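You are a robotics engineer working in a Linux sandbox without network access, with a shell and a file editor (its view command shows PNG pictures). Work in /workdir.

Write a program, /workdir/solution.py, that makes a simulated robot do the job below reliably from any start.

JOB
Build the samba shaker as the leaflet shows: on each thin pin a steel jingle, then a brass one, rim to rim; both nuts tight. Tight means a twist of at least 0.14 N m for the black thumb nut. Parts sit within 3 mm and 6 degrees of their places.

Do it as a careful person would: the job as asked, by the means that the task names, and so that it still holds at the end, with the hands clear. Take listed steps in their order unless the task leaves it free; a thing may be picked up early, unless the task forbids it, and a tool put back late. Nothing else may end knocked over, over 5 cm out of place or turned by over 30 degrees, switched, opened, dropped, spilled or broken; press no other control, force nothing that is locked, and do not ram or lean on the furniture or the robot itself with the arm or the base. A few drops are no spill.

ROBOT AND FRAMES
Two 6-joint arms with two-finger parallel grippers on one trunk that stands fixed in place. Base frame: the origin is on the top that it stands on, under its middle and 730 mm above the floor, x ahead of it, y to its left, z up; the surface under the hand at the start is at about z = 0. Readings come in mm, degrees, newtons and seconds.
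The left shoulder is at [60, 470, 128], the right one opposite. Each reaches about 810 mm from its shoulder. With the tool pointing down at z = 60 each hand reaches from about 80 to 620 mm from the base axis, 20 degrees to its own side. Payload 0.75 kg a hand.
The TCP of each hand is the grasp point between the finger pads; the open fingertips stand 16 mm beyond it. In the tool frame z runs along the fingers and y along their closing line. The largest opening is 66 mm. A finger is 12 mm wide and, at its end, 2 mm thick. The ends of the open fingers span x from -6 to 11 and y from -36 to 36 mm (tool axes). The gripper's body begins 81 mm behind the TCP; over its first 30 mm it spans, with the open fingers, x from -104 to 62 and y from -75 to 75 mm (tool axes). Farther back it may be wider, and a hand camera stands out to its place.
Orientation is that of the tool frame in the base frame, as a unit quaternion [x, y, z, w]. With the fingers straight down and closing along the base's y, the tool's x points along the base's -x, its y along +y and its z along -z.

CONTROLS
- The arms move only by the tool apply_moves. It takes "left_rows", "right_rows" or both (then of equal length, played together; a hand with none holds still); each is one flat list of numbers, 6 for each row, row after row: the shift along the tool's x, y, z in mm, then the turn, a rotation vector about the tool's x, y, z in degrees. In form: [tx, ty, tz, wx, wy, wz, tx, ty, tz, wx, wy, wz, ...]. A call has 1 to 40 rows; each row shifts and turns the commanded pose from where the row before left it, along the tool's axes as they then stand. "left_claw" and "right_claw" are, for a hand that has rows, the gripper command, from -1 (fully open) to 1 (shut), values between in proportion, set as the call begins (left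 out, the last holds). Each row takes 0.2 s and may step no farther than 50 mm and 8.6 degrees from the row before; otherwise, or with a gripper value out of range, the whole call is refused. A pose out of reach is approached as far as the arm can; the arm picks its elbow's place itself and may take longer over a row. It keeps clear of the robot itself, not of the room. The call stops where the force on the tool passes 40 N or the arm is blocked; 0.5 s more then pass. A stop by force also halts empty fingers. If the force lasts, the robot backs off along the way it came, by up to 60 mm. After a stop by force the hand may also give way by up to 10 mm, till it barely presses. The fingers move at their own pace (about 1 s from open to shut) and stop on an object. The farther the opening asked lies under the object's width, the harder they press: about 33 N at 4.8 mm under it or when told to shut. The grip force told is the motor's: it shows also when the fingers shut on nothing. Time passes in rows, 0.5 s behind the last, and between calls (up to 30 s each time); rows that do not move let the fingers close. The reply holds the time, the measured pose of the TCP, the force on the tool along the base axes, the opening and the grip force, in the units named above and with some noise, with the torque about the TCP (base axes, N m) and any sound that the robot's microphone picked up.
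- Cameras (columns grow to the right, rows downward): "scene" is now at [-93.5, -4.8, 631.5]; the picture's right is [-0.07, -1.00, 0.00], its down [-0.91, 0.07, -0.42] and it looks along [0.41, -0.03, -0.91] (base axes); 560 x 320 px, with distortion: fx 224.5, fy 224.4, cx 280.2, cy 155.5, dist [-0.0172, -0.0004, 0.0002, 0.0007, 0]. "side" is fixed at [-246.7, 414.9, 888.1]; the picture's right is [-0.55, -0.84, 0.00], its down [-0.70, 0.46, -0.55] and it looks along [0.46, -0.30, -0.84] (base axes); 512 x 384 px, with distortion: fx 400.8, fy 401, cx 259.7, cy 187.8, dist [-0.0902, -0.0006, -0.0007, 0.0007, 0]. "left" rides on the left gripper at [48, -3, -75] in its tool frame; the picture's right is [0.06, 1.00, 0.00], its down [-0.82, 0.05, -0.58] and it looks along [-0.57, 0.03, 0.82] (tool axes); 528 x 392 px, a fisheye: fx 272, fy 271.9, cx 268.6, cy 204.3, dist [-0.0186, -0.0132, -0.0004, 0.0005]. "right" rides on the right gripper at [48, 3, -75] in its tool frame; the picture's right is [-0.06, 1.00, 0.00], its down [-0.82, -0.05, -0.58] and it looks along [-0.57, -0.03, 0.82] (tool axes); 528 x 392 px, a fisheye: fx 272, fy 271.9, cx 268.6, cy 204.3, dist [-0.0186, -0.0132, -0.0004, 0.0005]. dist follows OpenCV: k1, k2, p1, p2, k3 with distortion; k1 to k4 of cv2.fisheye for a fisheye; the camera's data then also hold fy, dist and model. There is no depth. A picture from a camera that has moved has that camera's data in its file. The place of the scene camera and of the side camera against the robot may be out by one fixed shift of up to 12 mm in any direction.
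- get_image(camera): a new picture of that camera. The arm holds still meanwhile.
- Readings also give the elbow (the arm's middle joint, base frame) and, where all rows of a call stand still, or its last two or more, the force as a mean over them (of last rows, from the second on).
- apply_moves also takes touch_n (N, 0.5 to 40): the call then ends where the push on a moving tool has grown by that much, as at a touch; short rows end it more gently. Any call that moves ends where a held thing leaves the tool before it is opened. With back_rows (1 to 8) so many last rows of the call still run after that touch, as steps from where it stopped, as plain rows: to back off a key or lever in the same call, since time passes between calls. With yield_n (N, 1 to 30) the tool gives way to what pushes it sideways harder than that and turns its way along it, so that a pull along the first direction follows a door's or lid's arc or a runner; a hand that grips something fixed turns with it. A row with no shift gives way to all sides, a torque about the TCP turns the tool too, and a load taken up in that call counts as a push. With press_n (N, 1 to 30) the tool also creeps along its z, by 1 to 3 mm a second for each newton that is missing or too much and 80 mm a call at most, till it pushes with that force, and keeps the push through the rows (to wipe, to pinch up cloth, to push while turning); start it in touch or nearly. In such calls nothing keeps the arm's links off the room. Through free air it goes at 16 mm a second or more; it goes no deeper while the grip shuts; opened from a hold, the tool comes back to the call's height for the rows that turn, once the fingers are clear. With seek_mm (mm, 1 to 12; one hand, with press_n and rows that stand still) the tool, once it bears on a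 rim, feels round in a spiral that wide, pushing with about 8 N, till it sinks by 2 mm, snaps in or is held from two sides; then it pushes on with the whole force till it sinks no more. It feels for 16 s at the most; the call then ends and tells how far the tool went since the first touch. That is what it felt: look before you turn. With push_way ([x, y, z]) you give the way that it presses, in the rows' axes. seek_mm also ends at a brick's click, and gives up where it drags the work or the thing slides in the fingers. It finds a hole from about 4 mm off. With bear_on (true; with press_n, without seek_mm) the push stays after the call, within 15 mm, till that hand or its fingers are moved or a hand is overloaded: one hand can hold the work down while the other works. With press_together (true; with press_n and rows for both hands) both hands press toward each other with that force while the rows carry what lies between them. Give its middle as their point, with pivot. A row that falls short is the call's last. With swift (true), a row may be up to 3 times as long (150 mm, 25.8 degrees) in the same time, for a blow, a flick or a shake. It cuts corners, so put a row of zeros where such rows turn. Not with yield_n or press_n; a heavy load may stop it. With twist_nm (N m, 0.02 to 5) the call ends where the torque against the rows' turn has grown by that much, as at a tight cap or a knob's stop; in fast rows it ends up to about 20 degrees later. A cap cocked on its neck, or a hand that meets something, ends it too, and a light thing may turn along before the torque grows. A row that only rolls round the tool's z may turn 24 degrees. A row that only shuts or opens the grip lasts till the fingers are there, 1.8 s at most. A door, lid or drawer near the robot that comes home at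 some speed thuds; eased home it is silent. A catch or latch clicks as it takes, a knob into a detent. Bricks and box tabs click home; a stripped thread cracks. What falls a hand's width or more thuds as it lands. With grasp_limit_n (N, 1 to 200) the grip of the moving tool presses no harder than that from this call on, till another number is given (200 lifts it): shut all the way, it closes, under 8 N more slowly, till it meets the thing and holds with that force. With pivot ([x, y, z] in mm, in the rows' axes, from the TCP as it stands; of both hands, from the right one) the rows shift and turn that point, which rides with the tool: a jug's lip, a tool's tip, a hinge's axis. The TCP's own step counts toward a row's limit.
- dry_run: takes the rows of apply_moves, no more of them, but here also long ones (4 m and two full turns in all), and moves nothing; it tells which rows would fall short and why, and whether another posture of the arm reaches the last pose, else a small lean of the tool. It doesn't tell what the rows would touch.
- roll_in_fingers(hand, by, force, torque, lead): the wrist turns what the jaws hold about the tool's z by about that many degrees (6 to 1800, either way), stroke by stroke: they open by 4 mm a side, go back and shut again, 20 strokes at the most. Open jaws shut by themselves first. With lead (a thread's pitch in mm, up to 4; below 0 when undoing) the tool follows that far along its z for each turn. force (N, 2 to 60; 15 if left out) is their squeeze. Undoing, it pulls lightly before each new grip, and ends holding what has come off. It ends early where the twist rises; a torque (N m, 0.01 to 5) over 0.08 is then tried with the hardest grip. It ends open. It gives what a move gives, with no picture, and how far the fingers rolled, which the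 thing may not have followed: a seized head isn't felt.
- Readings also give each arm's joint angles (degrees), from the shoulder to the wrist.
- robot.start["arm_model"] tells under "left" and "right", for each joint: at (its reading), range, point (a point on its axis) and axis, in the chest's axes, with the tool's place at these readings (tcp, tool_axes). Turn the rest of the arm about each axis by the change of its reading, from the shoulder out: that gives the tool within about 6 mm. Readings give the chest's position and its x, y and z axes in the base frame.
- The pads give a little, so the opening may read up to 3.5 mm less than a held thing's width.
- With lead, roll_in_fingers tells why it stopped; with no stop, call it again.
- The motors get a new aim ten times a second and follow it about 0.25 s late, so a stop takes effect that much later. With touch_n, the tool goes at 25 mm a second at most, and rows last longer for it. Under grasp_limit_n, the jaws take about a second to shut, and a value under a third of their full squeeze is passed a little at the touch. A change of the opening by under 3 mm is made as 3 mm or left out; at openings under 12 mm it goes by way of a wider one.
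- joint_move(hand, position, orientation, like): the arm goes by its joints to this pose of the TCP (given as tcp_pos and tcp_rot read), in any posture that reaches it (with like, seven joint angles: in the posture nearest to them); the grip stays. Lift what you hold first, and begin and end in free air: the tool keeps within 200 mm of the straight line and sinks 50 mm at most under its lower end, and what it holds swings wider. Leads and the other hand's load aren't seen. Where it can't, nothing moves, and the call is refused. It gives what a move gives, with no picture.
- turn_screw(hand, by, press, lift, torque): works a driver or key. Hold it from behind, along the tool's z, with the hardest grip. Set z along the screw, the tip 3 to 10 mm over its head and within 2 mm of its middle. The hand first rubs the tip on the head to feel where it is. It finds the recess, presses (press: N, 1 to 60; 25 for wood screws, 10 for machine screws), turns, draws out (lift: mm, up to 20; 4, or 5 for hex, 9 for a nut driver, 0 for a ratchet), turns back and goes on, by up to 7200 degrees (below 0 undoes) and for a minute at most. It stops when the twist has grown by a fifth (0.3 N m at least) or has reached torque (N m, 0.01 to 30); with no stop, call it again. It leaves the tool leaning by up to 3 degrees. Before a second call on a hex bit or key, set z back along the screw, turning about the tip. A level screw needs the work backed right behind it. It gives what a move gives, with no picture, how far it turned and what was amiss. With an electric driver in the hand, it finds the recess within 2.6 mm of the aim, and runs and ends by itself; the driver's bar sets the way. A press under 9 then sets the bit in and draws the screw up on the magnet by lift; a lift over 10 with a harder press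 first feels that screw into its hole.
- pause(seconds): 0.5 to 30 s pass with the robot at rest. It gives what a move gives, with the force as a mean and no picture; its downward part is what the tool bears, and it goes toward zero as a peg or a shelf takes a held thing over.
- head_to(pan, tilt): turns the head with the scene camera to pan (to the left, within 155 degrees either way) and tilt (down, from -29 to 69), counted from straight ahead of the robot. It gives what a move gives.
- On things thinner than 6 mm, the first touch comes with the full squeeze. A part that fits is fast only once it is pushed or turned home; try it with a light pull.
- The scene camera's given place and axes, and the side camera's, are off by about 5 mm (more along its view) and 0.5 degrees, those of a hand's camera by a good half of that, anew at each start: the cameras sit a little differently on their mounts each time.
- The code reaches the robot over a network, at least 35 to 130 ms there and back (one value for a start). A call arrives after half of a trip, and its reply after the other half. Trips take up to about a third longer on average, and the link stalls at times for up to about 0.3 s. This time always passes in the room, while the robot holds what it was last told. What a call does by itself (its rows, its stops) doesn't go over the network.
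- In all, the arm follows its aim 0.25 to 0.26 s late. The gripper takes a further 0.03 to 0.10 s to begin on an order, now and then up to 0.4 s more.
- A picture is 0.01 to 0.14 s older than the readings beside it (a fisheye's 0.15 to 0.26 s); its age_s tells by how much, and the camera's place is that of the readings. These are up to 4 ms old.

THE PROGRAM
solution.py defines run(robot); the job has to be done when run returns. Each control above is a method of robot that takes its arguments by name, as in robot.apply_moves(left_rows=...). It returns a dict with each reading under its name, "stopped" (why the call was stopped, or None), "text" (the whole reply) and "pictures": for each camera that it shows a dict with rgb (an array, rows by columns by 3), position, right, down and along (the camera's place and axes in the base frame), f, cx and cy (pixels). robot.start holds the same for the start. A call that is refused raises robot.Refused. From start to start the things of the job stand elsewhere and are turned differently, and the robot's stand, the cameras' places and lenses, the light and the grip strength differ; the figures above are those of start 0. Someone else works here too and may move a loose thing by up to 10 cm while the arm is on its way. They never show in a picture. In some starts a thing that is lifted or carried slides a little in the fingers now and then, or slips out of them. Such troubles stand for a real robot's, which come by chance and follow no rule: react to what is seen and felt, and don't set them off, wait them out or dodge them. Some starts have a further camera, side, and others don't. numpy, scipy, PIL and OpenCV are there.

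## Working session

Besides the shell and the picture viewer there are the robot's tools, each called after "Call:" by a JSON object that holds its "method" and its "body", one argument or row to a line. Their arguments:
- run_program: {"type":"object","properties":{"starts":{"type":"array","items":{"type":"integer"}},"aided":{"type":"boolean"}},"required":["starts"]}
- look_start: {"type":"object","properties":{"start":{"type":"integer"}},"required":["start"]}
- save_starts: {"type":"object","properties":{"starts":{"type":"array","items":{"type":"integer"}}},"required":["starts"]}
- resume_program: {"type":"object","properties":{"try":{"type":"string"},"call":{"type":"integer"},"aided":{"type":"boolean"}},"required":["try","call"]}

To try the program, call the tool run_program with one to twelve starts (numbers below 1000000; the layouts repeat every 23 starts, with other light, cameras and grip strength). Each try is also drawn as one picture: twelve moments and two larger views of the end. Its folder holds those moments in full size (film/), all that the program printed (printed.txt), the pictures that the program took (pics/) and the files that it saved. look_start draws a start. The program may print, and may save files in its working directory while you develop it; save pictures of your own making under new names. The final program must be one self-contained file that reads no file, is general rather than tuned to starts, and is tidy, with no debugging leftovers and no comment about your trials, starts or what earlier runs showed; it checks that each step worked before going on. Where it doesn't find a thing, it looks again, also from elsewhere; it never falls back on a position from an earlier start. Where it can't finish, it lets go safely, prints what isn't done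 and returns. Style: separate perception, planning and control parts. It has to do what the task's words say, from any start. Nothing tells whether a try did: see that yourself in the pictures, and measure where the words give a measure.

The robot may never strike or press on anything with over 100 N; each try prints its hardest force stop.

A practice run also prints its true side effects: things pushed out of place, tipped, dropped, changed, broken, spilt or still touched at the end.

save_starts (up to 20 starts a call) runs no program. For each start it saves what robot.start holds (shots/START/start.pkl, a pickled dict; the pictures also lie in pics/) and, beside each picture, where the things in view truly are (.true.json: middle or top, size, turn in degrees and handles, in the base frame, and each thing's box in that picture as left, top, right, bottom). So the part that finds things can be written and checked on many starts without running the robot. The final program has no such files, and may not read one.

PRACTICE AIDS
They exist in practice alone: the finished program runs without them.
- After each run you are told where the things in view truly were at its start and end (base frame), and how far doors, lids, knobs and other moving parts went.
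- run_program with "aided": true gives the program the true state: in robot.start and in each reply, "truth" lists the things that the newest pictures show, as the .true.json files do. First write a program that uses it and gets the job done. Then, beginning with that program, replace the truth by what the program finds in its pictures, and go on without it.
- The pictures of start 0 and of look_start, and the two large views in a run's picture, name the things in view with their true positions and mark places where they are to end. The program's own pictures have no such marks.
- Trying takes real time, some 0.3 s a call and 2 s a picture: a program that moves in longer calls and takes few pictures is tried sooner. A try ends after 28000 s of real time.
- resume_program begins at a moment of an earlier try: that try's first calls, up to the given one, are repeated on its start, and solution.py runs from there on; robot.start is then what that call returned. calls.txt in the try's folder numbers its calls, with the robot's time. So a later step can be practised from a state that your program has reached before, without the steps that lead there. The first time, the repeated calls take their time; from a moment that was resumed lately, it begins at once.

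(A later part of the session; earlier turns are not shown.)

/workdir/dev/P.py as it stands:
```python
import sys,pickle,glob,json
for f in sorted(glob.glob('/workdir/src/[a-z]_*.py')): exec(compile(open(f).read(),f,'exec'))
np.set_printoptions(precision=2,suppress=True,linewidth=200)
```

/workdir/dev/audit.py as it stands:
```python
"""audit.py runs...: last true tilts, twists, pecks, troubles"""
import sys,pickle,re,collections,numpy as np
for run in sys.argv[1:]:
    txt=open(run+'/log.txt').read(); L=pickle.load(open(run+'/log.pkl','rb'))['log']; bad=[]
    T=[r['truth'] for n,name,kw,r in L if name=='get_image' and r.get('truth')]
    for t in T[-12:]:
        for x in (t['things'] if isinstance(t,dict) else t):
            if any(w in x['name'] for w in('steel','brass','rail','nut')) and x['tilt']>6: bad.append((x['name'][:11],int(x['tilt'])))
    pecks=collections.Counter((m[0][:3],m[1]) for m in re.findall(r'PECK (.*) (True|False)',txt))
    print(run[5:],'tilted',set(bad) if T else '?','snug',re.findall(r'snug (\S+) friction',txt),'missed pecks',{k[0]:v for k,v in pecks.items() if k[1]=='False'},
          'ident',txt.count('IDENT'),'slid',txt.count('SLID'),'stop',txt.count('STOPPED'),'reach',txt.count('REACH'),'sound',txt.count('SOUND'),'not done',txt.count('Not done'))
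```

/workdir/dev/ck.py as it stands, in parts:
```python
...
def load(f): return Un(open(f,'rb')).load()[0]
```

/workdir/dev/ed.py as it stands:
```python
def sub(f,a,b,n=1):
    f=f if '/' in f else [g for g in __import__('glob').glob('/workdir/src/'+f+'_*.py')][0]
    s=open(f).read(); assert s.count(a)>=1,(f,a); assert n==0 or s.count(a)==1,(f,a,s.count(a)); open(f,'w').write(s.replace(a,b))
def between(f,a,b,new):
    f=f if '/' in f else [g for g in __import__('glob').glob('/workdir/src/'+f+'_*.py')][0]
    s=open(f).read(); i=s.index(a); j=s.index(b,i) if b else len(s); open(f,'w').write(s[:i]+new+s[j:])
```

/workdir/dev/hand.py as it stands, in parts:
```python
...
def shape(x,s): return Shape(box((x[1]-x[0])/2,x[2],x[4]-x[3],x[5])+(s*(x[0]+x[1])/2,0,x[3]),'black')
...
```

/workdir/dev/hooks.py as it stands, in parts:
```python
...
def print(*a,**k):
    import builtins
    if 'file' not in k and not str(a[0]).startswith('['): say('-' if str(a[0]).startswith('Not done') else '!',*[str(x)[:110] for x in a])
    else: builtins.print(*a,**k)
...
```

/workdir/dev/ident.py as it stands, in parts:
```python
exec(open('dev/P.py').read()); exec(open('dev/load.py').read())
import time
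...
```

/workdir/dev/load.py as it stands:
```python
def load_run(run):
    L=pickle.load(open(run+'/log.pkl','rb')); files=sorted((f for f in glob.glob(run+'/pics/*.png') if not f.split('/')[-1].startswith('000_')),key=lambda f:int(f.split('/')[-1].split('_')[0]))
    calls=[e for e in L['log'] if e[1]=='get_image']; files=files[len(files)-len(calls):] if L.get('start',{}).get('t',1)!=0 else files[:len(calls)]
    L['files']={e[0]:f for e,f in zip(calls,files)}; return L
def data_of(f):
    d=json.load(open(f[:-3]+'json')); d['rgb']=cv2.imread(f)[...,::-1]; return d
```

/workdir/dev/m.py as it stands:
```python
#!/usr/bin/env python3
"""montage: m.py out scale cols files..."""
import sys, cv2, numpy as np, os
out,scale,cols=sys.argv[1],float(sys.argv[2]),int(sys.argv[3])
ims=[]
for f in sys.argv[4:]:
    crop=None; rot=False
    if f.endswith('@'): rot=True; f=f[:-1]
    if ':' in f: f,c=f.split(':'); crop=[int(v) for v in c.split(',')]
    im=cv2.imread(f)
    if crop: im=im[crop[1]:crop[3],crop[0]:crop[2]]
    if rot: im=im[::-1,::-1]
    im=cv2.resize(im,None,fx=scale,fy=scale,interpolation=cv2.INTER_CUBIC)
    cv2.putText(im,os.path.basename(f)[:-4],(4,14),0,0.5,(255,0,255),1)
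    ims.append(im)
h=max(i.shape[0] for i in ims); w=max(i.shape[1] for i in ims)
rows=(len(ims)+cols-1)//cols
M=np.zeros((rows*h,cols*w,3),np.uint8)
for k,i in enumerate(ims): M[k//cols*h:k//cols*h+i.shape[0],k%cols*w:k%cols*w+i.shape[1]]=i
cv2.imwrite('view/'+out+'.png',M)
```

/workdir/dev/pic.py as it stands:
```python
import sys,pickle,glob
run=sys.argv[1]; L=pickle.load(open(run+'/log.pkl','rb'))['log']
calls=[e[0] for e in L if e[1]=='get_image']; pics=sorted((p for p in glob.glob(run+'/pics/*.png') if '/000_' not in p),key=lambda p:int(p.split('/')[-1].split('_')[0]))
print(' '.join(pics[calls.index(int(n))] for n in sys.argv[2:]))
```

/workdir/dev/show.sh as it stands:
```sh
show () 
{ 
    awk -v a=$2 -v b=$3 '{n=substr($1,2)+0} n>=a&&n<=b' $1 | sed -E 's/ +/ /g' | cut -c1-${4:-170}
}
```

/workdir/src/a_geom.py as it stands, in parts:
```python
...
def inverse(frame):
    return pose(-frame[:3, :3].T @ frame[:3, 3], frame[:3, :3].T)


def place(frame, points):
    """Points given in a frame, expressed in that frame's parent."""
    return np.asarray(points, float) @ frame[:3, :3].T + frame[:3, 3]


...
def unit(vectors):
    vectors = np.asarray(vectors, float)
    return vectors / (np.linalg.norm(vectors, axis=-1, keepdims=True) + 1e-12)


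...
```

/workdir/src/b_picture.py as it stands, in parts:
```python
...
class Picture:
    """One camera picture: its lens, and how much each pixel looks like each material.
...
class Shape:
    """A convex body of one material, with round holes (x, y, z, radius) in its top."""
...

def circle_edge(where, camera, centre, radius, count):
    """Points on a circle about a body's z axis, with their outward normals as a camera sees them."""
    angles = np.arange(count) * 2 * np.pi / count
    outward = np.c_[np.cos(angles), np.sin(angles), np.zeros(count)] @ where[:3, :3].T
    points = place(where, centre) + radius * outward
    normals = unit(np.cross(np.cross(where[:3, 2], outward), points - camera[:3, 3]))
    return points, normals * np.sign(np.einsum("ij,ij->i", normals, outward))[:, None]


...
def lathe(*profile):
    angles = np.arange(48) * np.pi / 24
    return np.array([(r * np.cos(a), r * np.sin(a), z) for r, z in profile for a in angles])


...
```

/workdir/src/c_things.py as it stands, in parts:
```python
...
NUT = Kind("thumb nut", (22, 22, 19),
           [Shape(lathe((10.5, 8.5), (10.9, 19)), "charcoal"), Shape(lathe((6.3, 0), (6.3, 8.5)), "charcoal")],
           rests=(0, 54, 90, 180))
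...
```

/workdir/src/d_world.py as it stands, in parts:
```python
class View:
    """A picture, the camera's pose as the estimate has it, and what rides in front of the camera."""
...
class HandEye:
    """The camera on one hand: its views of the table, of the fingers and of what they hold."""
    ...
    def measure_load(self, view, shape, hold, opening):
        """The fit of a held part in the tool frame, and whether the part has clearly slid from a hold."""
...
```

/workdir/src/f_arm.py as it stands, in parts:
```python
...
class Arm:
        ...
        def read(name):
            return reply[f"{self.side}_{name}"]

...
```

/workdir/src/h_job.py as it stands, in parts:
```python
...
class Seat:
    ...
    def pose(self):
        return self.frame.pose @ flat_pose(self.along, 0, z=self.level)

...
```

```bash
cd /workdir && python3 dev/audit.py runs/027_* | cut -c1-170; ls runs/027_start100 runs/027_start100/film | grep -v "^[vi][0-9]\|^ck" | head -30
```

```text
027_start100 tilted ? snug ['0.28', '0.26'] missed pecks {'thu': 1} ident 2 slid 1 stop 1 reach 0 sound 0 not done 0
027_start101 tilted ? snug ['0.26', '0.29'] missed pecks {'thu': 4} ident 1 slid 0 stop 0 reach 0 sound 0 not done 0
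027_start102 tilted ? snug ['0.26', '0.27'] missed pecks {'bra': 1} ident 3 slid 0 stop 0 reach 0 sound 0 not done 0
027_start103 tilted ? snug ['0.28', '0.29'] missed pecks {'ste': 3} ident 1 slid 0 stop 0 reach 0 sound 0 not done 0
027_start104 tilted ? snug ['0.29', '0.27'] missed pecks {} ident 6 slid 1 stop 1 reach 0 sound 0 not done 0
027_start105 tilted ? snug ['0.26', '0.27'] missed pecks {'thu': 4} ident 0 slid 0 stop 0 reach 0 sound 0 not done 0
027_start106 tilted ? snug ['0.28', '0.25'] missed pecks {} ident 0 slid 0 stop 0 reach 0 sound 0 not done 0
027_start107 tilted ? snug ['0.27', '0.29'] missed pecks {} ident 1 slid 0 stop 0 reach 0 sound 0 not done 0
027_start108 tilted ? snug ['0.25', '0.25'] missed pecks {'ste': 1, 'spa': 1, 'thu': 1} ident 0 slid 0 stop 0 reach 0 sound 0 not done 0
027_start109 tilted ? snug ['0.27', '0.28'] missed pecks {'spa': 2, 'thu': 2} ident 1 slid 0 stop 0 reach 0 sound 0 not done 0
027_start110 tilted ? snug ['0.27', '0.29'] missed pecks {} ident 1 slid 1 stop 0 reach 0 sound 0 not done 0
027_start111 tilted ? snug ['0.31', '0.28'] missed pecks {} ident 0 slid 2 stop 0 reach 0 sound 0 not done 0
runs/027_start100:
calls.txt
film
film.png
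log.pkl
log.txt
pics
printed.txt
solution.py

runs/027_start100/film:
00_0s.png
01_31s.png
02_83s.png
03_120s.png
04_199s.png
05_315s.png
06_432s.png
07_649s.png
08_772s.png
09_907s.png
10_1128s.png
11_1225s.png
```

View /workdir/runs/027_start104/film.png

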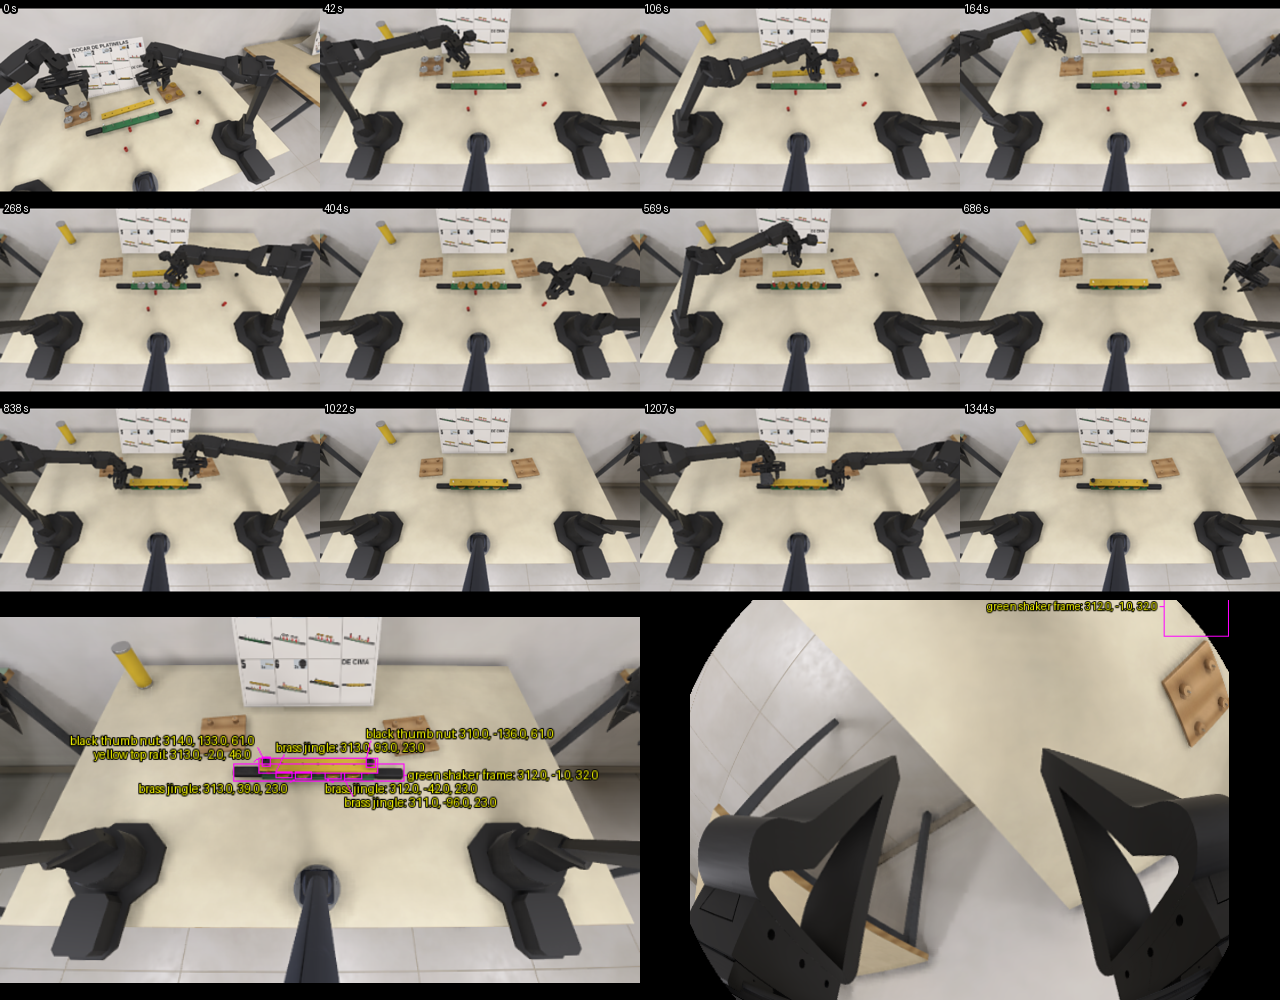

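```bash
cd /workdir && . dev/show.sh; for s in 100 104; do echo == $s; grep "STOPPED\|IDENT\|SLID\|Trying\|via\|askew" runs/027_start$s/log.txt | sed -E 's/ +/ /g' | cut -c1-200; done; for s in 101 102 103 107 109 110 111; do echo == $s;  grep "STOPPED\|IDENT\|SLID\|askew" runs/027_start$s/log.txt | sed -E 's/ +/ /g' | cut -c1-130; done
```

```text
== 100
[73] PLAN t=124 steel jingle at -40 mm along the frame cost 5.2 left tilt 0 from [346.5 161.7 24. ] head 300 180 to [ 242.1 -163.3 12. ] via [145. -25. 0.] lean 0
[109] IDENT steel jingle True [147.6 -26.6 3.5] lean 0 | 0.91@1 0.52@38 0.49@176 | 
[167] SLID 0.32 0.61
[389] PLAN t=557 spacer at -135 mm along the frame cost 4.5 left tilt 0 from [209.9 226.3 0. ] head 300 180 to [ 249.1 -258.1 12. ] via [120. 0. 0.] lean 0
[427] IDENT spacer True [120.5 -1.5 15. ] lean 0 | 1.00@0 0.99@180 0.39@107 | 
[520] STOPPED apply_moves stopped in row 2 (right hand): it sank and bears again, or is held from two sides; the commanded pose is now the measured one
== 104
[339] ! Trying again: the spacer is not where it was
[357] IDENT spacer True [131.2 7.3 15. ] lean 0 | 1.00@0 1.00@180 0.33@90 | 
[443] STOPPED apply_moves stopped in row 2 (left hand): it sank and bears again, or is held from two sides; the commanded pose is now the measured one
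[469] SLID 0.54 0.77
[500] IDENT thumb nut False [ 311.4 -137.4 57.4] lean 0 | | 
[513] IDENT thumb nut True [ 296.8 -587.7 10.9] lean 90 | 0.61@89 0.52@0 0.45@137 | 
[513] PLAN t=695 thumb nut at -135 mm along the frame cost 17.0 right tilt -40 from [ 306.2 -586.6 10.9] head 180 345 to [ 311.2 -137.4 57.4] via [ 120. -150. 0.] lean 0
[551] IDENT thumb nut True [ 120.7 -150.3 9.5] lean 0 | 0.59@11 0.55@163 0.49@36 | 
[674] PLAN t=996 thumb nut at +135 mm along the frame cost 8.0 right tilt 19 from [ 588.9 -217.7 0. ] head 0 345 to [312. 132. 57.4] via [170. 25. 0.] lean 0
[681] ! Trying again: the thumb nut is not where it was
[699] IDENT thumb nut True [ 588.5 -217.6 9.5] lean 0 | 0.67@3 0.64@34 0.59@150 | 
[699] PLAN t=1042 thumb nut at +135 mm along the frame cost 13.3 right tilt 13 from [ 588.5 -217.6 0. ] head 210 345 to [312.9 132.1 57.4] via [170. 25. 0.] lean 0
[736] IDENT thumb nut True [169.5 25.4 9.5] lean 0 | 0.96@1 0.87@170 0.77@36 | 
== 101
[70] IDENT steel jingle True [169.5 -0.6 3.5] lean 0 | 0.91@1 0.56@177 0.50@45 | 
== 102
[310] IDENT brass jingle True [120.9 -26.3 3.5] lean 0 | 0.83@0 0.55@135 0.50@176 | 
[415] IDENT spacer True [ 242.2 -420.4 15. ] lean 0 | 0.98@1 0.98@179 0.34@66 | 
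[692] IDENT thumb nut True [120.6 -23.2 9.5] lean 0 | 0.98@0 0.92@39 0.92@172 | 
== 103
[418] IDENT spacer True [100.8 43.4 15. ] lean 0 | 1.00@1 1.00@179 0.46@108 | 
== 107
[110] IDENT steel jingle True [169.3 1.4 3.5] lean 0 | 0.74@3 0.49@173 0.39@119 | 
== 109
[365] IDENT spacer True [ -63.5 -124.7 15. ] lean 0 | 1.00@0 1.00@180 0.32@109 | 
== 110
[70] IDENT steel jingle True [244.4 47.6 3.5] lean 0 | 0.88@2 0.50@175 0.44@121 | 
[514] SLID 0.54 0.76
== 111
[183] SLID 0.38 0.71
[305] SLID 0.50 0.75
```

```bash
cd /workdir && . dev/show.sh; show runs/027_start104/log.txt 450 514 200; show runs/027_start104/log.txt 674 682 200
```

```text
[450] look left z 102 peg 0.91 | rai 0.91 [0.3 0.3 0.3]
[450] inspect 0.91 [0. 0.2 0.5]
[450] PLAN t=597 thumb nut at -135 mm along the frame cost 2.1 right tilt 0 from [ 389.9 -456.6 0. ] head 0 330 to [ 311.9 -137.2 57.4] 
[454] look right z 102 peg 0.54 
[454] measure thu 1.00 [ 0.8 0.5 -0.1]
[457] look right z 42 peg!!! 1.00 
[457] measure thu 0.60 [-0.7 0.2 -0.5]
[458] settle True 0 [-0.4 -0. -0.3] rot [0.1 0.2 0.1]
[459] opening 0 -> 20.7
[462] look right z 108 hold 0.57/0.71 [-0.5 -0. 24.2] tilt [0.2 0.1] peg 0.74 
[465] look right z 111 hold 0.57/0.76 [-0.5 -0. 24.2] tilt [0.2 0.1] fra 0.93 [-0.7 -0.6 -0.3] | rai 0.68 [-0.6 -0.2 0.6]
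[469] SLID 0.54 0.77
[469] look right z 94 hold 0.54/0.77 [-7. -0.1 35.7] tilt [-23.9 -0.1] peg!!! 0.70 | peg!!! 0.62 | fra 0.96 [-0.1 0.7 -0.4] | rai 0.91 [-0.1 -0.4 1.1]
[471] settle True 2 [ 0. 0.1 -4.8] rot [-21.4 12.8 0.3]
[473] dip [ 1.2 2. -10.5] rot [-21.4 12.7 0.3] F [-0.4 0.3 2. ]
[475] look right z 88 hold 0.69/0.67 [-7.2 -0.1 36. ] tilt [-23.8 -0.2] peg 0.90 | peg 1.00 | fra 0.97 [ 0. -0. -0.2] | rai 0.91 [ 0.2 -0.4 0.8]
[475] PECK thumb nut True gap -5.2
[476] opening 30 -> 30.8
[479] look right z 103 peg 0.83 | peg 0.89 | fra 0.99 [ 0.1 0. -0.3] | rai 0.98 [ 0.4 -0.3 0.4]
[479] inspect 0.00 None
[482] look right z 114 peg 1.00 | fra 0.97 [-0.7 -0.2 -0.4] | rai 0.71 [-1. 0. 0.5]
[482] inspect 0.00 None
[485] look right z 113 fra 0.95 [0.2 0.2 0.1] | rai 0.97 [ 0.3 -0.1 0.2]
[485] inspect 0.00 None
[487] overview missing ['thumb nut']
[488] opening 66 -> 65.6
[491] look right z 108 peg 0.95 | fra 0.85 [-0.4 -0.3 -0.1] | rai 0.67 [-0. 0.5 0.4]
[494] look right z 106 peg 0.96 | peg 0.88 | fra 0.97 [-0.3 0.2 -0.4] | rai 0.79 [-0. -0.3 0.5]
[497] look right z 107 peg 0.82 | peg 0.88 | fra 0.96 [ 0. -0.5 -0. ] | rai 0.89 [ 0.3 -0.4 0.3]
[500] look right z 105 peg 0.82 | fra 0.59 [-1.9 0.1 0.4] | rai 0.60 [ 0.4 -0.4 0.3]
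[500] IDENT thumb nut False [ 311.4 -137.4 57.4] lean 0 | | 
[501] opening 66 -> 65.6
[504] look right z 106 
[507] look right z 106 
[510] look right z 106 
[513] look right z 107 peg 0.86 
[513] IDENT thumb nut True [ 296.8 -587.7 10.9] lean 90 | 0.61@89 0.52@0 0.45@137 | 
[513] PLAN t=695 thumb nut at -135 mm along the frame cost 17.0 right tilt -40 from [ 306.2 -586.6 10.9] head 180 345 to [ 311.2 -137.4 57.4] via [ 120. -150. 0.] lean 0
[674] look right z 101 fra 0.99 [ 1.9 -0.5 -0.3] | rai 0.66 [-0.7 0. 0.1]
[674] inspect 0.62 [-0. 0.1 -1.6]
[674] PLAN t=996 thumb nut at +135 mm along the frame cost 8.0 right tilt 19 from [ 588.9 -217.7 0. ] head 0 345 to [312. 132. 57.4] via [170. 25. 0.] lean 0
[678] look right z 100 
[678] measure thu 0.61 [-0.7 -0.4 -0.1]
[681] look right z 40 peg 0.94 
[681] measure thu!!! 0.48 [ 0. -0.2 -0.2]
[681] ! Trying again: the thumb nut is not where it was
[682] opening 48.3 -> 48.3
```

```bash
cd /workdir && R=runs/027_start104; P=($(python3 dev/pic.py $R 462 465 469 475)); C=215,170,325,290; python3 dev/m.py m1 3.3 4 ${P[0]}:$C ${P[1]}:$C ${P[2]}:$C ${P[3]}:$C && D=322,255,487,435 && python3 dev/m.py m2 2.2 4 $R/v0462.jpg:$D $R/v0465.jpg:$D $R/v0469.jpg:$D $R/v0475.jpg:$D && python3 -c "
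import cv2,numpy as np
a=cv2.imread('view/m1.png');b=cv2.imread('view/m2.png');cv2.imwrite('view/m1.png',np.vstack([a[:,:1450],b[:,:1450]]))"
```

```text
(no output)
```

View /workdir/view/m1.png

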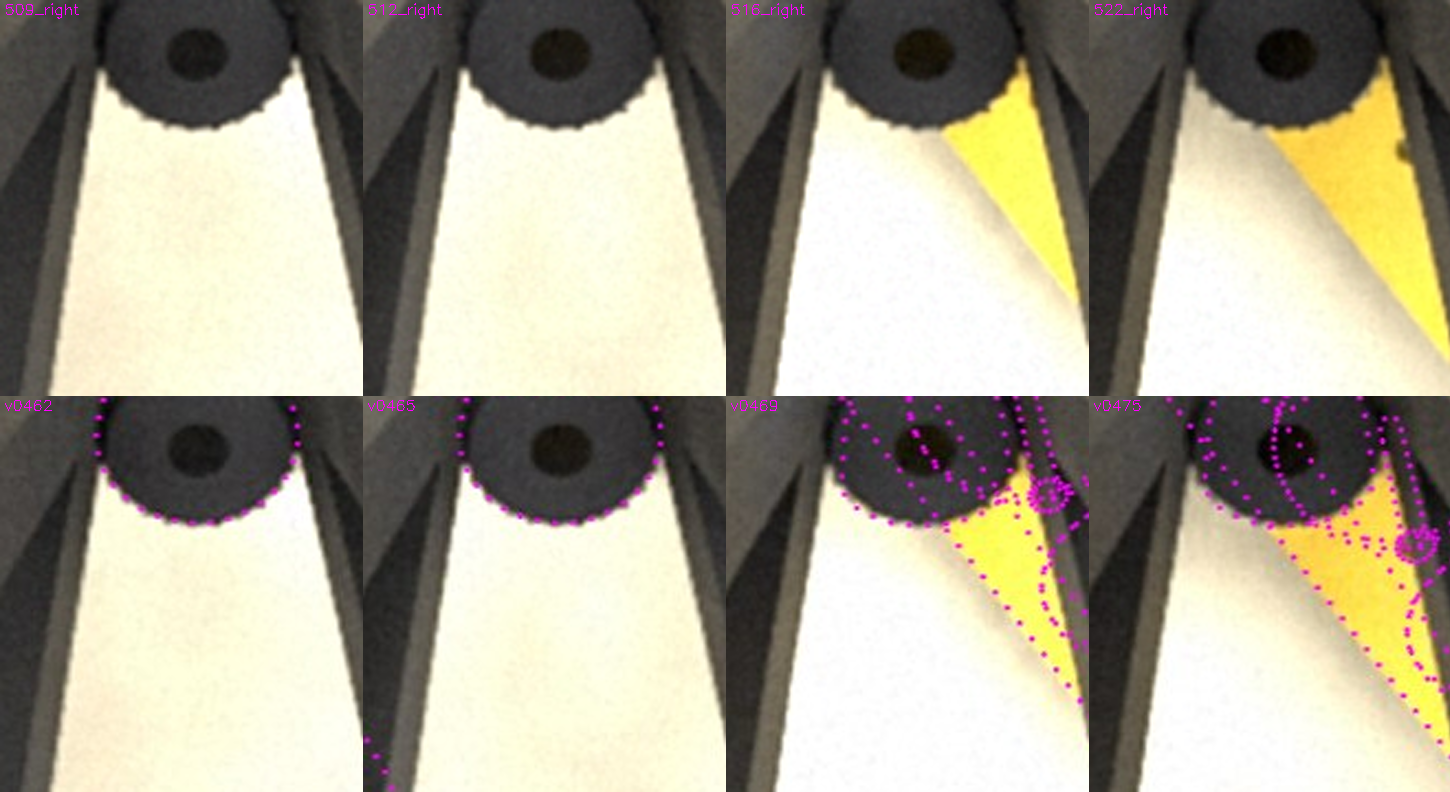

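```bash
cd /workdir && cat > dev/slid.py <<'E'
import sys,re,pickle,glob,cv2,numpy as np
exec(open('dev/P.py').read()); exec(open('dev/load.py').read())
np.set_printoptions(precision=1,suppress=True,linewidth=200)
ims=[]
for run in sys.argv[1:]:
    txt=open(run+'/log.txt').read(); ev=re.findall(r'\[(\d+)\]\s+(SLID|askew) (\S+) (\S+)',txt)
    if not ev: continue
    L=load_run(run); V={v['n']:i for i,v in enumerate(L['views'])}
    for n,w,a,b in ev:
        if int(n) not in V: print(run[5:],n,w,a,b); continue
        v=L['views'][V[int(n)]]; u=L['views'][V[int(n)]-1]
        t=lambda h:np.degrees(np.arcsin(h[0,2]))
        print(len(ims),run[5:],n,w,v['load'][:5],a,b,'prev',u['load'] and (u['hold'][:3,3],round(t(u['hold']))),'->',v['hold'][:3,3],round(t(v['hold'])))
        A,B=(cv2.imread(L['files'][x['n']]) for x in (u,v)); x0,x1,y0,y1=(215,325,125,225) if v['load'][:2] in('th','sp') else (170,370,90,272)
        im=np.hstack([cv2.resize(I[y0:y1,x0:x1],(150,136),interpolation=cv2.INTER_AREA) for I in (A,B)]); cv2.putText(im,str(len(ims)),(2,14),0,.5,(255,0,255),2); ims.append(np.pad(im,((0,4),(0,6),(0,0))))
while len(ims)%5: ims.append(ims[0]*0)
cv2.imwrite('view/m1.png',np.vstack([np.hstack(ims[i:i+5]) for i in range(0,len(ims),5)]))
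E
python3 dev/slid.py runs/02[2-7]_*
```

```text
023_start3 111 askew 0.04 0.07
0 023_start3 116 askew steel 0.03 0.06 prev (array([ 0.9,  0. , 12.3]), -45) -> [ 0.9  0.  12.3] -45
023_start3 243 askew 0.06 0.07
1 023_start3 248 askew steel 0.06 0.07 prev (array([ 0.6,  0. , 13.6]), -45) -> [ 0.6  0.  13.6] -45
2 024_start10 52 SLID steel 0.55 0.77 prev (array([ 1.3,  0.7, 15.4]), 0) -> [ 1.5 -0.4 15.5] -3
024_start12 211 askew 0.00 0.03
3 024_start12 542 SLID space 0.75 1.00 prev None -> [19.4  0.2 27.9] -53
4 024_start3 1005 SLID space 0.73 0.94 prev None -> [16.5  0.1 27.3] -47
5 024_start8 293 SLID brass 0.69 0.91 prev None -> [ 1.9  0.1 10.2] 3
024_start9 296 askew 0.00 0.00
6 025_start14 74 SLID steel 0.20 0.83 prev (array([ 3.6, -0. , 16. ]), 0) -> [ 3.7  0.2 15.3] -12
7 025_start14 464 SLID space 0.70 0.92 prev (array([ 6.9,  0. , 30.4]), -7) -> [ 6.  -0.2 33.1] -5
8 025_start15 726 SLID thumb 0.36 0.61 prev (array([-0.6, -0.2, 24.6]), 0) -> [-3.  -0.5 30.7] -11
9 025_start17 500 SLID thumb 0.53 0.73 prev (array([ 0.1,  0.1, 24.8]), 0) -> [-1.1  0.5 32. ] -10
10 025_start18 499 SLID thumb 0.54 0.75 prev (array([ 0.7, -0. , 24.3]), 0) -> [-0.9 -0.1 30.6] -13
025_start20 164 askew 0.22 0.56
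11 026_start10 405 SLID brass 0.57 0.80 prev (array([ 2.2, -0.1, 12.6]), 2) -> [ 2.8 -0.1 11.5] 6
12 026_start10 1090 askew thumb 0.22 0.29 prev (array([11.4, -0. , 18.8]), -50) -> [11.4 -0.  18.8] -50
13 026_start3 88 askew steel 0.03 0.09 prev (array([ 3.4,  0.2, 13.6]), -40) -> [ 3.4  0.2 13.6] -40
14 026_start3 396 SLID brass 0.39 0.62 prev None -> [ 8.1 -0.  13.1] -20
15 026_start3 600 SLID brass 0.40 0.66 prev (array([ 3.5, -0. , 16.3]), 1) -> [ 1.5 -0.1 17.7] -2
16 026_start3 688 SLID space 0.73 0.95 prev None -> [-6.4  1.4 33.4] 46
17 026_start8 442 SLID space 0.68 0.94 prev (array([-5.7,  0.1, 30.1]), 40) -> [-0.4  1.5 33.6] 28
18 026_start9 174 askew steel 0.03 0.04 prev (array([7., 0., 8.]), -54) -> [7. 0. 8.] -54
19 027_start100 167 SLID steel 0.32 0.61 prev (array([ 3.5, -0.2, 16.4]), -8) -> [ 2.4 -0.1 19.2] -11
20 027_start104 469 SLID thumb 0.54 0.77 prev (array([-0.5, -0. , 24.2]), 0) -> [-7.  -0.1 35.7] -24
21 027_start110 514 SLID thumb 0.54 0.76 prev (array([-0.4, -0.3, 24.5]), 0) -> [-3.3 -0.3 30.5] -9
22 027_start111 183 SLID brass 0.38 0.71 prev (array([ 3.4,  0. , 13.2]), 0) -> [ 3.5 -0.  18.3] 2
23 027_start111 305 SLID brass 0.50 0.75 prev (array([ 5.1,  0.3, 14. ]), 0) -> [ 1.7 -0.3 18.6] 1
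```

View /workdir/view/m1.png

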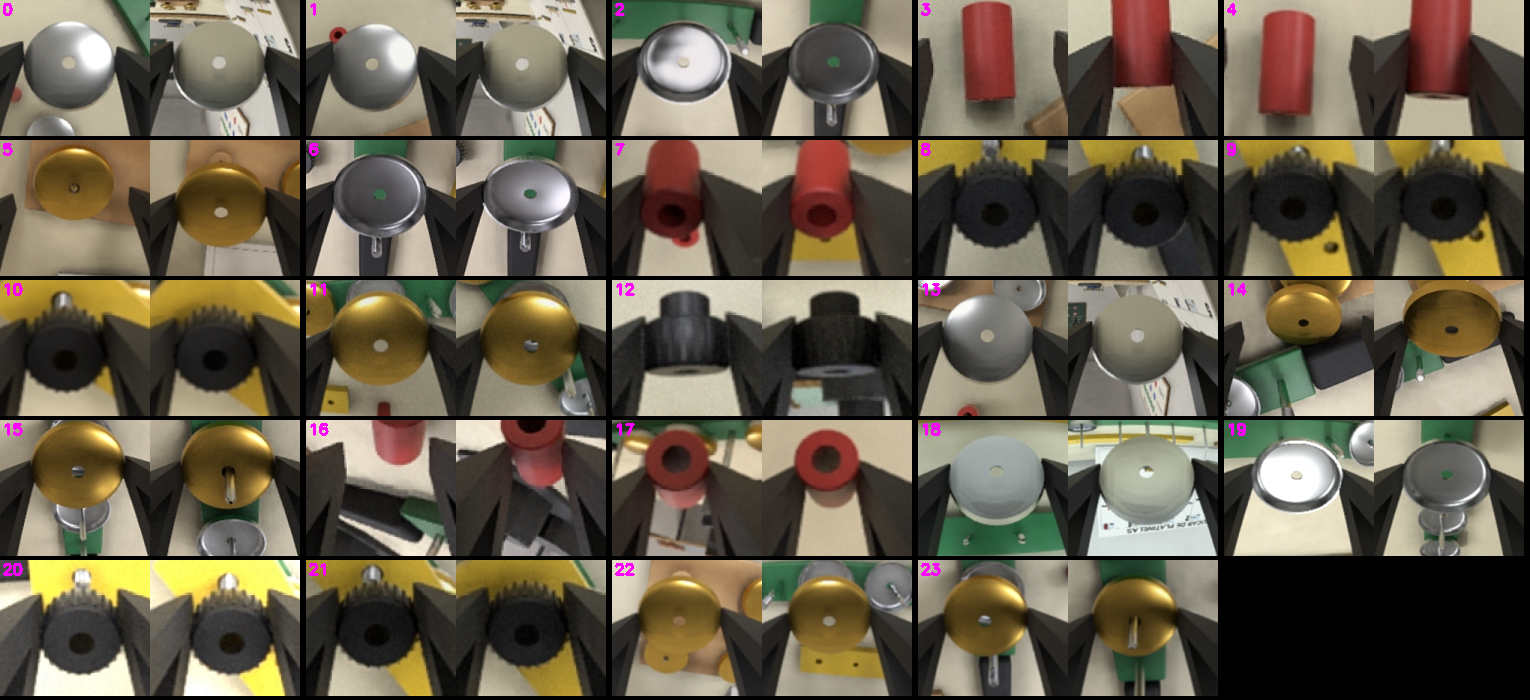

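```bash
cd /workdir && python3 - <<'E'
exec(open('dev/ed.py').read())
sub('b','''def circle_edge(where''','''class Knob(Shape):
    """A knurled knob. From above only the rim of its top is sharp, as its ribs mirror what lies below."""

    def edges(self, where, camera, spacing, per_hole):
        points, normals = super().edges(where, camera, spacing, per_hole)
        top = self.vertices[:, 2].max()
        from_above = unit(place(inverse(where), camera[:3, 3]))[2] > 0.8
        sharp = place(inverse(where), points)[:, 2] > (top - 7 if from_above else -np.inf)
        return points[sharp], normals[sharp]


def circle_edge(where''')
sub('c','[Shape(lathe((10.5, 8.5), (10.9, 19)), "charcoal")','[Knob(lathe((10.5, 8.5), (10.9, 19)), "charcoal")')
E
cat > dev/t10.py <<'E'
exec(open('dev/P.py').read()); exec(open('dev/load.py').read())
np.set_printoptions(precision=1,suppress=True,linewidth=220)
old=Shape(NUT.shape.vertices,'charcoal')
for run in sys.argv[1:]:
    L=load_run(run); eye=HandEye.__new__(HandEye); first=None; rows=[]; table={}
    def flush():
        if len(rows)>1:
            R=np.array(rows); print(run[5:],n0,'n=%d'%len(R),'| old sup %.2f..%.2f x %.1f..%.1f slid %d'%(R[:,0].min(),R[:,0].max(),R[:,1].min(),R[:,1].max(),R[:,2].sum()),'| new sup %.2f..%.2f x %.1f..%.1f slid %d'%(R[:,3].min(),R[:,3].max(),R[:,4].min(),R[:,4].max(),R[:,5].sum()),'tilt %.0f'%np.degrees(np.arcsin(first[0,2])),flush=True)
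        rows.clear()
    for v in L['views']:
        if v['side'] not in table: table[v['side']]=Picture(data_of(L['files'][v['n']])).table
        if v['load']!='thumb nut': flush(); first=None; continue
        if first is None: first=v['hold']; n0=v['n']
        eye.mount=lambda:v['mount']; view=View(Picture(data_of(L['files'][v['n']]),table[v['side']]),None,[]); r=[]
        for s in (old,NUT.shape):
            f,sl=eye.measure_load(view,s,first,v['opening']); r+=[f.support,f.pose[0,3],sl]
        rows.append(r)
    flush()
E
OMP_NUM_THREADS=1 python3 dev/t10.py runs/027_* runs/025_start1[578] runs/025_start22
```

```text
027_start100 539 n=4 | old sup 0.55..0.90 x 0.9..1.0 slid 0 | new sup 0.91..1.00 x 1.1..1.2 slid 0 tilt -0
027_start100 654 n=5 | old sup 0.42..0.93 x 0.5..0.9 slid 0 | new sup 0.81..1.00 x 0.8..0.9 slid 0 tilt 0
027_start101 486 n=9 | old sup 0.53..0.67 x -1.6..-1.3 slid 0 | new sup 0.26..1.00 x -1.4..-1.0 slid 0 tilt 0
027_start101 649 n=4 | old sup 0.34..0.76 x 0.3..0.5 slid 0 | new sup 0.59..1.00 x 0.5..0.6 slid 0 tilt 0
027_start102 539 n=4 | old sup 0.51..1.00 x 0.7..0.9 slid 0 | new sup 0.95..1.00 x 0.9..0.9 slid 0 tilt -0
027_start102 666 n=2 | old sup 0.78..0.97 x -0.2..-0.2 slid 0 | new sup 1.00..1.00 x -0.0..-0.0 slid 0 tilt -0
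027_start102 704 n=4 | old sup 0.61..0.85 x -0.7..-0.4 slid 0 | new sup 0.95..1.00 x -0.6..-0.5 slid 0 tilt 0
027_start103 509 n=4 | old sup 0.55..0.95 x -0.7..-0.5 slid 0 | new sup 0.95..1.00 x -0.6..-0.4 slid 0 tilt 0
027_start103 628 n=4 | old sup 0.75..1.00 x 3.4..3.6 slid 0 | new sup 0.95..1.00 x 3.4..3.5 slid 0 tilt -13
027_start104 462 n=4 | old sup 0.54..0.77 x -7.0..-0.9 slid 1 | new sup 1.00..1.00 x -1.0..-0.9 slid 0 tilt 0
027_start104 525 n=2 | old sup 0.47..0.97 x -9.7..-9.7 slid 0 | new sup 0.65..1.00 x -9.9..-9.9 slid 0 tilt 40
027_start104 563 n=4 | old sup 0.54..0.54 x 0.3..0.4 slid 0 | new sup 1.00..1.00 x 0.3..0.4 slid 0 tilt 0
027_start104 710 n=2 | old sup 0.67..0.68 x 0.3..0.5 slid 0 | new sup 0.67..0.68 x 0.3..0.5 slid 0 tilt -13
027_start104 747 n=4 | old sup 0.68..0.97 x -1.5..-1.5 slid 0 | new sup 1.00..1.00 x -1.6..-1.5 slid 0 tilt -0
027_start105 452 n=4 | old sup 0.59..0.80 x 0.9..1.2 slid 0 | new sup 1.00..1.00 x 1.2..1.2 slid 0 tilt 0
027_start105 589 n=9 | old sup 0.55..0.76 x 5.4..5.7 slid 0 | new sup 0.55..0.76 x 5.4..5.7 slid 0 tilt -19
027_start106 468 n=4 | old sup 0.51..1.00 x -0.0..0.1 slid 0 | new sup 0.90..1.00 x 0.2..0.2 slid 0 tilt 0
027_start106 589 n=4 | old sup 0.68..0.81 x 2.5..2.6 slid 0 | new sup 1.00..1.00 x 2.7..2.8 slid 0 tilt -7
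027_start107 497 n=4 | old sup 0.63..0.84 x 1.1..1.3 slid 0 | new sup 0.95..1.00 x 1.3..1.4 slid 0 tilt 0
027_start107 615 n=4 | old sup 0.29..0.79 x -0.2..0.7 slid 0 | new sup 0.55..1.00 x 0.6..0.8 slid 0 tilt 0
027_start108 507 n=4 | old sup 0.54..0.92 x 0.1..0.4 slid 0 | new sup 1.00..1.00 x 0.4..0.4 slid 0 tilt 1
027_start108 626 n=5 | old sup 0.72..0.80 x 10.4..10.5 slid 0 | new sup 0.72..0.80 x 10.4..10.5 slid 0 tilt -26
027_start109 502 n=6 | old sup 0.66..0.97 x 0.8..0.9 slid 0 | new sup 1.00..1.00 x 0.9..1.0 slid 0 tilt -7
027_start109 640 n=4 | old sup 0.64..0.78 x -0.5..-0.3 slid 0 | new sup 0.90..1.00 x -0.3..-0.3 slid 0 tilt -0
027_start110 497 n=4 | old sup 0.54..0.92 x -0.7..-0.4 slid 0 | new sup 0.90..1.00 x -0.6..-0.5 slid 0 tilt -0
027_start110 621 n=4 | old sup 0.49..0.94 x 0.9..1.0 slid 0 | new sup 0.95..0.95 x 1.0..1.1 slid 0 tilt 0
027_start111 470 n=4 | old sup 0.57..1.00 x 1.1..1.2 slid 0 | new sup 0.95..1.00 x 1.4..1.4 slid 0 tilt -0
027_start111 594 n=4 | old sup 0.36..0.94 x 2.9..3.4 slid 0 | new sup 0.68..1.00 x 3.4..3.4 slid 0 tilt -7
025_start15 533 n=4 | old sup 0.58..0.79 x -0.3..-0.2 slid 0 | new sup 1.00..1.00 x -0.2..-0.2 slid 0 tilt 0
025_start15 684 n=10 | old sup 0.31..0.79 x -2.9..-0.6 slid 1 | new sup 0.48..1.00 x -0.8..-0.6 slid 0 tilt -0
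025_start17 468 n=6 | old sup 0.51..0.75 x 1.5..1.7 slid 0 | new sup 0.95..1.00 x 1.7..1.7 slid 0 tilt 0
025_start17 630 n=8 | old sup 0.30..0.73 x 5.7..6.0 slid 0 | new sup 0.30..0.73 x 5.7..6.0 slid 0 tilt -25
025_start18 482 n=4 | old sup 0.54..0.95 x 0.9..1.2 slid 0 | new sup 1.00..1.00 x 1.2..1.3 slid 0 tilt 0
025_start18 608 n=15 | old sup 0.51..0.90 x 2.0..2.3 slid 0 | new sup 1.00..1.00 x 2.1..2.3 slid 0 tilt 0
025_start18 772 n=4 | old sup 0.53..0.82 x 0.9..1.1 slid 0 | new sup 1.00..1.00 x 1.2..1.3 slid 0 tilt -0
025_start22 553 n=4 | old sup 0.55..0.97 x 0.2..0.6 slid 0 | new sup 1.00..1.00 x 0.5..0.7 slid 0 tilt 0
025_start22 683 n=16 | old sup 0.51..1.00 x 1.0..2.5 slid 0 | new sup 0.90..1.00 x 1.1..2.6 slid 0 tilt -7
025_start22 837 n=5 | old sup 0.54..1.00 x 1.7..1.8 slid 0 | new sup 1.00..1.00 x 1.8..1.8 slid 0 tilt -7
```

```bash
cd /workdir && python3 - <<'E'
exec(open('dev/ed.py').read())
between('b','class Knob(Shape):','def circle_edge(where','''class Knob(Shape):
    """A knurled knob. From close above only the rim of its top is sharp, as its ribs mirror what lies below."""

    def edges(self, where, camera, spacing, per_hole):
        points, normals = super().edges(where, camera, spacing, per_hole)
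        eye = place(inverse(where), camera[:3, 3])
        if np.linalg.norm(eye) > 260 or unit(eye)[2] < 0.6:
            return points, normals
        sharp = place(inverse(where), points)[:, 2] > self.vertices[:, 2].max() - 7
        return points[sharp], normals[sharp]


''')
E
export OMP_NUM_THREADS=1; (python3 dev/t10.py runs/027_start10[1458] runs/025_start17 | cut -c1-150 | grep -v "tilt -\?[01]$" > /tmp/a.txt; python3 dev/ident.py thumb runs/024_start{10,12,3} runs/026_start{0,3} > /tmp/b.txt) & python3 dev/ident.py thumb runs/022_* runs/023_* runs/024_start{0,8,9} runs/025_* runs/026_start{10,12} > /tmp/c.txt; wait; cat /tmp/a.txt /tmp/b.txt /tmp/c.txt
```

```text
027_start104 525 n=2 | old sup 0.47..0.97 x -9.7..-9.7 slid 0 | new sup 0.65..1.00 x -9.9..-9.9 slid 0 tilt 40
027_start104 710 n=2 | old sup 0.67..0.68 x 0.3..0.5 slid 0 | new sup 1.00..1.00 x 0.2..0.3 slid 0 tilt -13
027_start105 589 n=9 | old sup 0.55..0.76 x 5.4..5.7 slid 0 | new sup 0.85..1.00 x 5.4..5.5 slid 0 tilt -19
027_start108 626 n=5 | old sup 0.72..0.80 x 10.4..10.5 slid 0 | new sup 1.00..1.00 x 10.3..10.5 slid 0 tilt -26
025_start17 630 n=8 | old sup 0.30..0.73 x 5.7..6.0 slid 0 | new sup 0.30..1.00 x 5.8..5.9 slid 0 tilt -25
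t10 937 thumb True [ 5.  1. -0.] lean 180/180 | 0.97/0.97@0 0.85/0.85@177 0.81/0.81@22 3s
t10 975 thumb True [ 4.  3. -0.] lean 90/90 | 0.95/0.95@90 0.67/0.67@138 0.65/0.65@10 3s
t10 1012 thumb True [ 4.  1. -0.] lean 0/0 | 1.00/1.00@3 0.86/0.86@172 0.84/0.84@156 3s
t10 1226 thumb True [ 5.  1. -0.] lean 90/90 | 0.81/0.81@90 0.70/0.70@49 0.69/0.69@106 2s
t10 1239 thumb False  lean 12/None |  0s
t10 1283 thumb False  lean 0/None |  0s
t10 1297 thumb False  lean 0/None | 0.17/0.17@90 0.15/0.15@90 0.14/0.14@88 3s
t10 1315 thumb False  lean 0/None | 0.14/0.14@92 0.14/0.14@63 0.14/0.14@88 3s
t10 1328 thumb False  lean 0/None | 0.17/0.17@90 0.14/0.14@92 0.14/0.14@54 3s
t10 1346 thumb False  lean 0/None |  0s
t10 1418 thumb False  lean 0/None |  0s
t10 1518 thumb False  lean 0/None |  0s
t10 1560 thumb False  lean 0/None |  0s
t10 1574 thumb False  lean 0/None | 0.16/0.16@90 0.15/0.15@90 0.14/0.14@86 3s
t10 1592 thumb False  lean 0/None | 0.15/0.15@91 0.13/0.13@88 0.12/0.12@90 3s
t10 1623 thumb False  lean 0/None |  0s
t10 1696 thumb False  lean 0/None |  0s
t10 1755 thumb False  lean 0/None | 0.19/0.19@90 0.17/0.17@54 0.16/0.16@70 3s
t10 1821 thumb False  lean 0/None | 0.16/0.16@89 0.15/0.15@54 0.14/0.14@90 3s
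t10 1944 thumb False  lean 0/None |  0s
t12 855 thumb True  lean 180/None | 1.00/1.00@0 0.98/0.98@180 0.92/0.92@24 3s
t12 894 thumb True [-2. -2. -0.] lean 90/90 | 0.94/0.94@87 0.65/0.65@7 0.64/0.64@133 3s
t12 933 thumb True [-2. -1. -0.] lean 0/0 | 1.00/1.00@3 0.84/0.84@175 0.76/0.76@155 3s
t12 1093 thumb True [-2. -2. -0.] lean 90/90 | 0.91/0.91@90 0.69/0.69@37 0.66/0.66@0 3s
t12 1136 thumb True [-1. -1. -0.] lean 90/90 | 0.97/0.97@90 0.67/0.67@54 0.66/0.66@8 3s
t12 1176 thumb True [-2. -1. -0.] lean 90/90 | 0.98/0.98@90 0.73/0.73@23 0.65/0.65@168 3s
t12 1215 thumb True [-2. -1. -0.] lean 90/90 | 0.97/0.97@90 0.71/0.71@19 0.68/0.68@54 3s
t12 1251 thumb True [-2. -1. -0.] lean 90/90 | 0.97/0.97@90 0.66/0.66@17 0.66/0.66@157 3s
t12 1291 thumb True [-1. -1. -0.] lean 90/90 | 0.97/0.97@90 0.71/0.71@22 0.66/0.66@54 3s
t12 1332 thumb True [-1. -1. -0.] lean 0/0 | 1.00/1.00@3 0.90/0.90@169 0.82/0.82@153 3s
rt0 983 thumb True [-2.  0. -0.] lean 180/180 | 1.00/1.00@4 0.99/0.99@180 0.86/0.86@26 2s
rt0 1027 thumb True [-2.  3. -0.] lean 90/90 | 0.57/0.57@90 0.53/0.53@123 0.53/0.53@19 3s
rt0 1069 thumb True [-2.  3. -0.] lean 90/90 | 0.62/0.62@90 0.62/0.62@0 0.61/0.61@27 3s
rt0 1104 thumb True [-2.  3. -0.] lean 90/90 | 0.77/0.77@93 0.59/0.59@23 0.58/0.58@2 3s
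rt0 1143 thumb True [-2.  5. -1.] lean 15/0 | 0.75/0.75@15 0.63/0.63@151 0.61/0.61@173 2s
rt0 1312 thumb True [-3.  1. -0.] lean 90/90 | 0.92/0.92@89 0.65/0.65@3 0.59/0.59@54 3s
rt3 1059 thumb True [-0.  1. -0.] lean 180/180 | 1.00/1.00@4 0.95/0.95@177 0.56/0.56@54 3s
rt3 1098 thumb True [-1.  1. -0.] lean 90/90 | 0.95/0.95@89 0.69/0.69@7 0.63/0.63@160 3s
rt3 1136 thumb True [-1.  0. -0.] lean 0/0 | 1.00/1.00@2 0.86/0.86@174 0.79/0.79@27 3s
rt3 1295 thumb True  lean 180/None | 0.82/0.82@19 0.76/0.76@175 0.66/0.66@27 3s
rt3 1332 thumb True [-2.  1. -0.] lean 90/90 | 0.91/0.91@92 0.66/0.66@27 0.65/0.65@0 3s
rt3 1371 thumb True [-2.  1. -0.] lean 0/0 | 1.00/1.00@9 0.90/0.90@168 0.84/0.84@37 3sTraceback (most recent call last):
  File "/workdir/dev/ident.py", line 24, in <module>
    for L,e,t,key in cases(run):
                     ~~~~~^^^^^
  File "/workdir/dev/ident.py", line 9, in cases
    for e in L['ident']:
             ~^^^^^^^^^
KeyError: 'ident'
```

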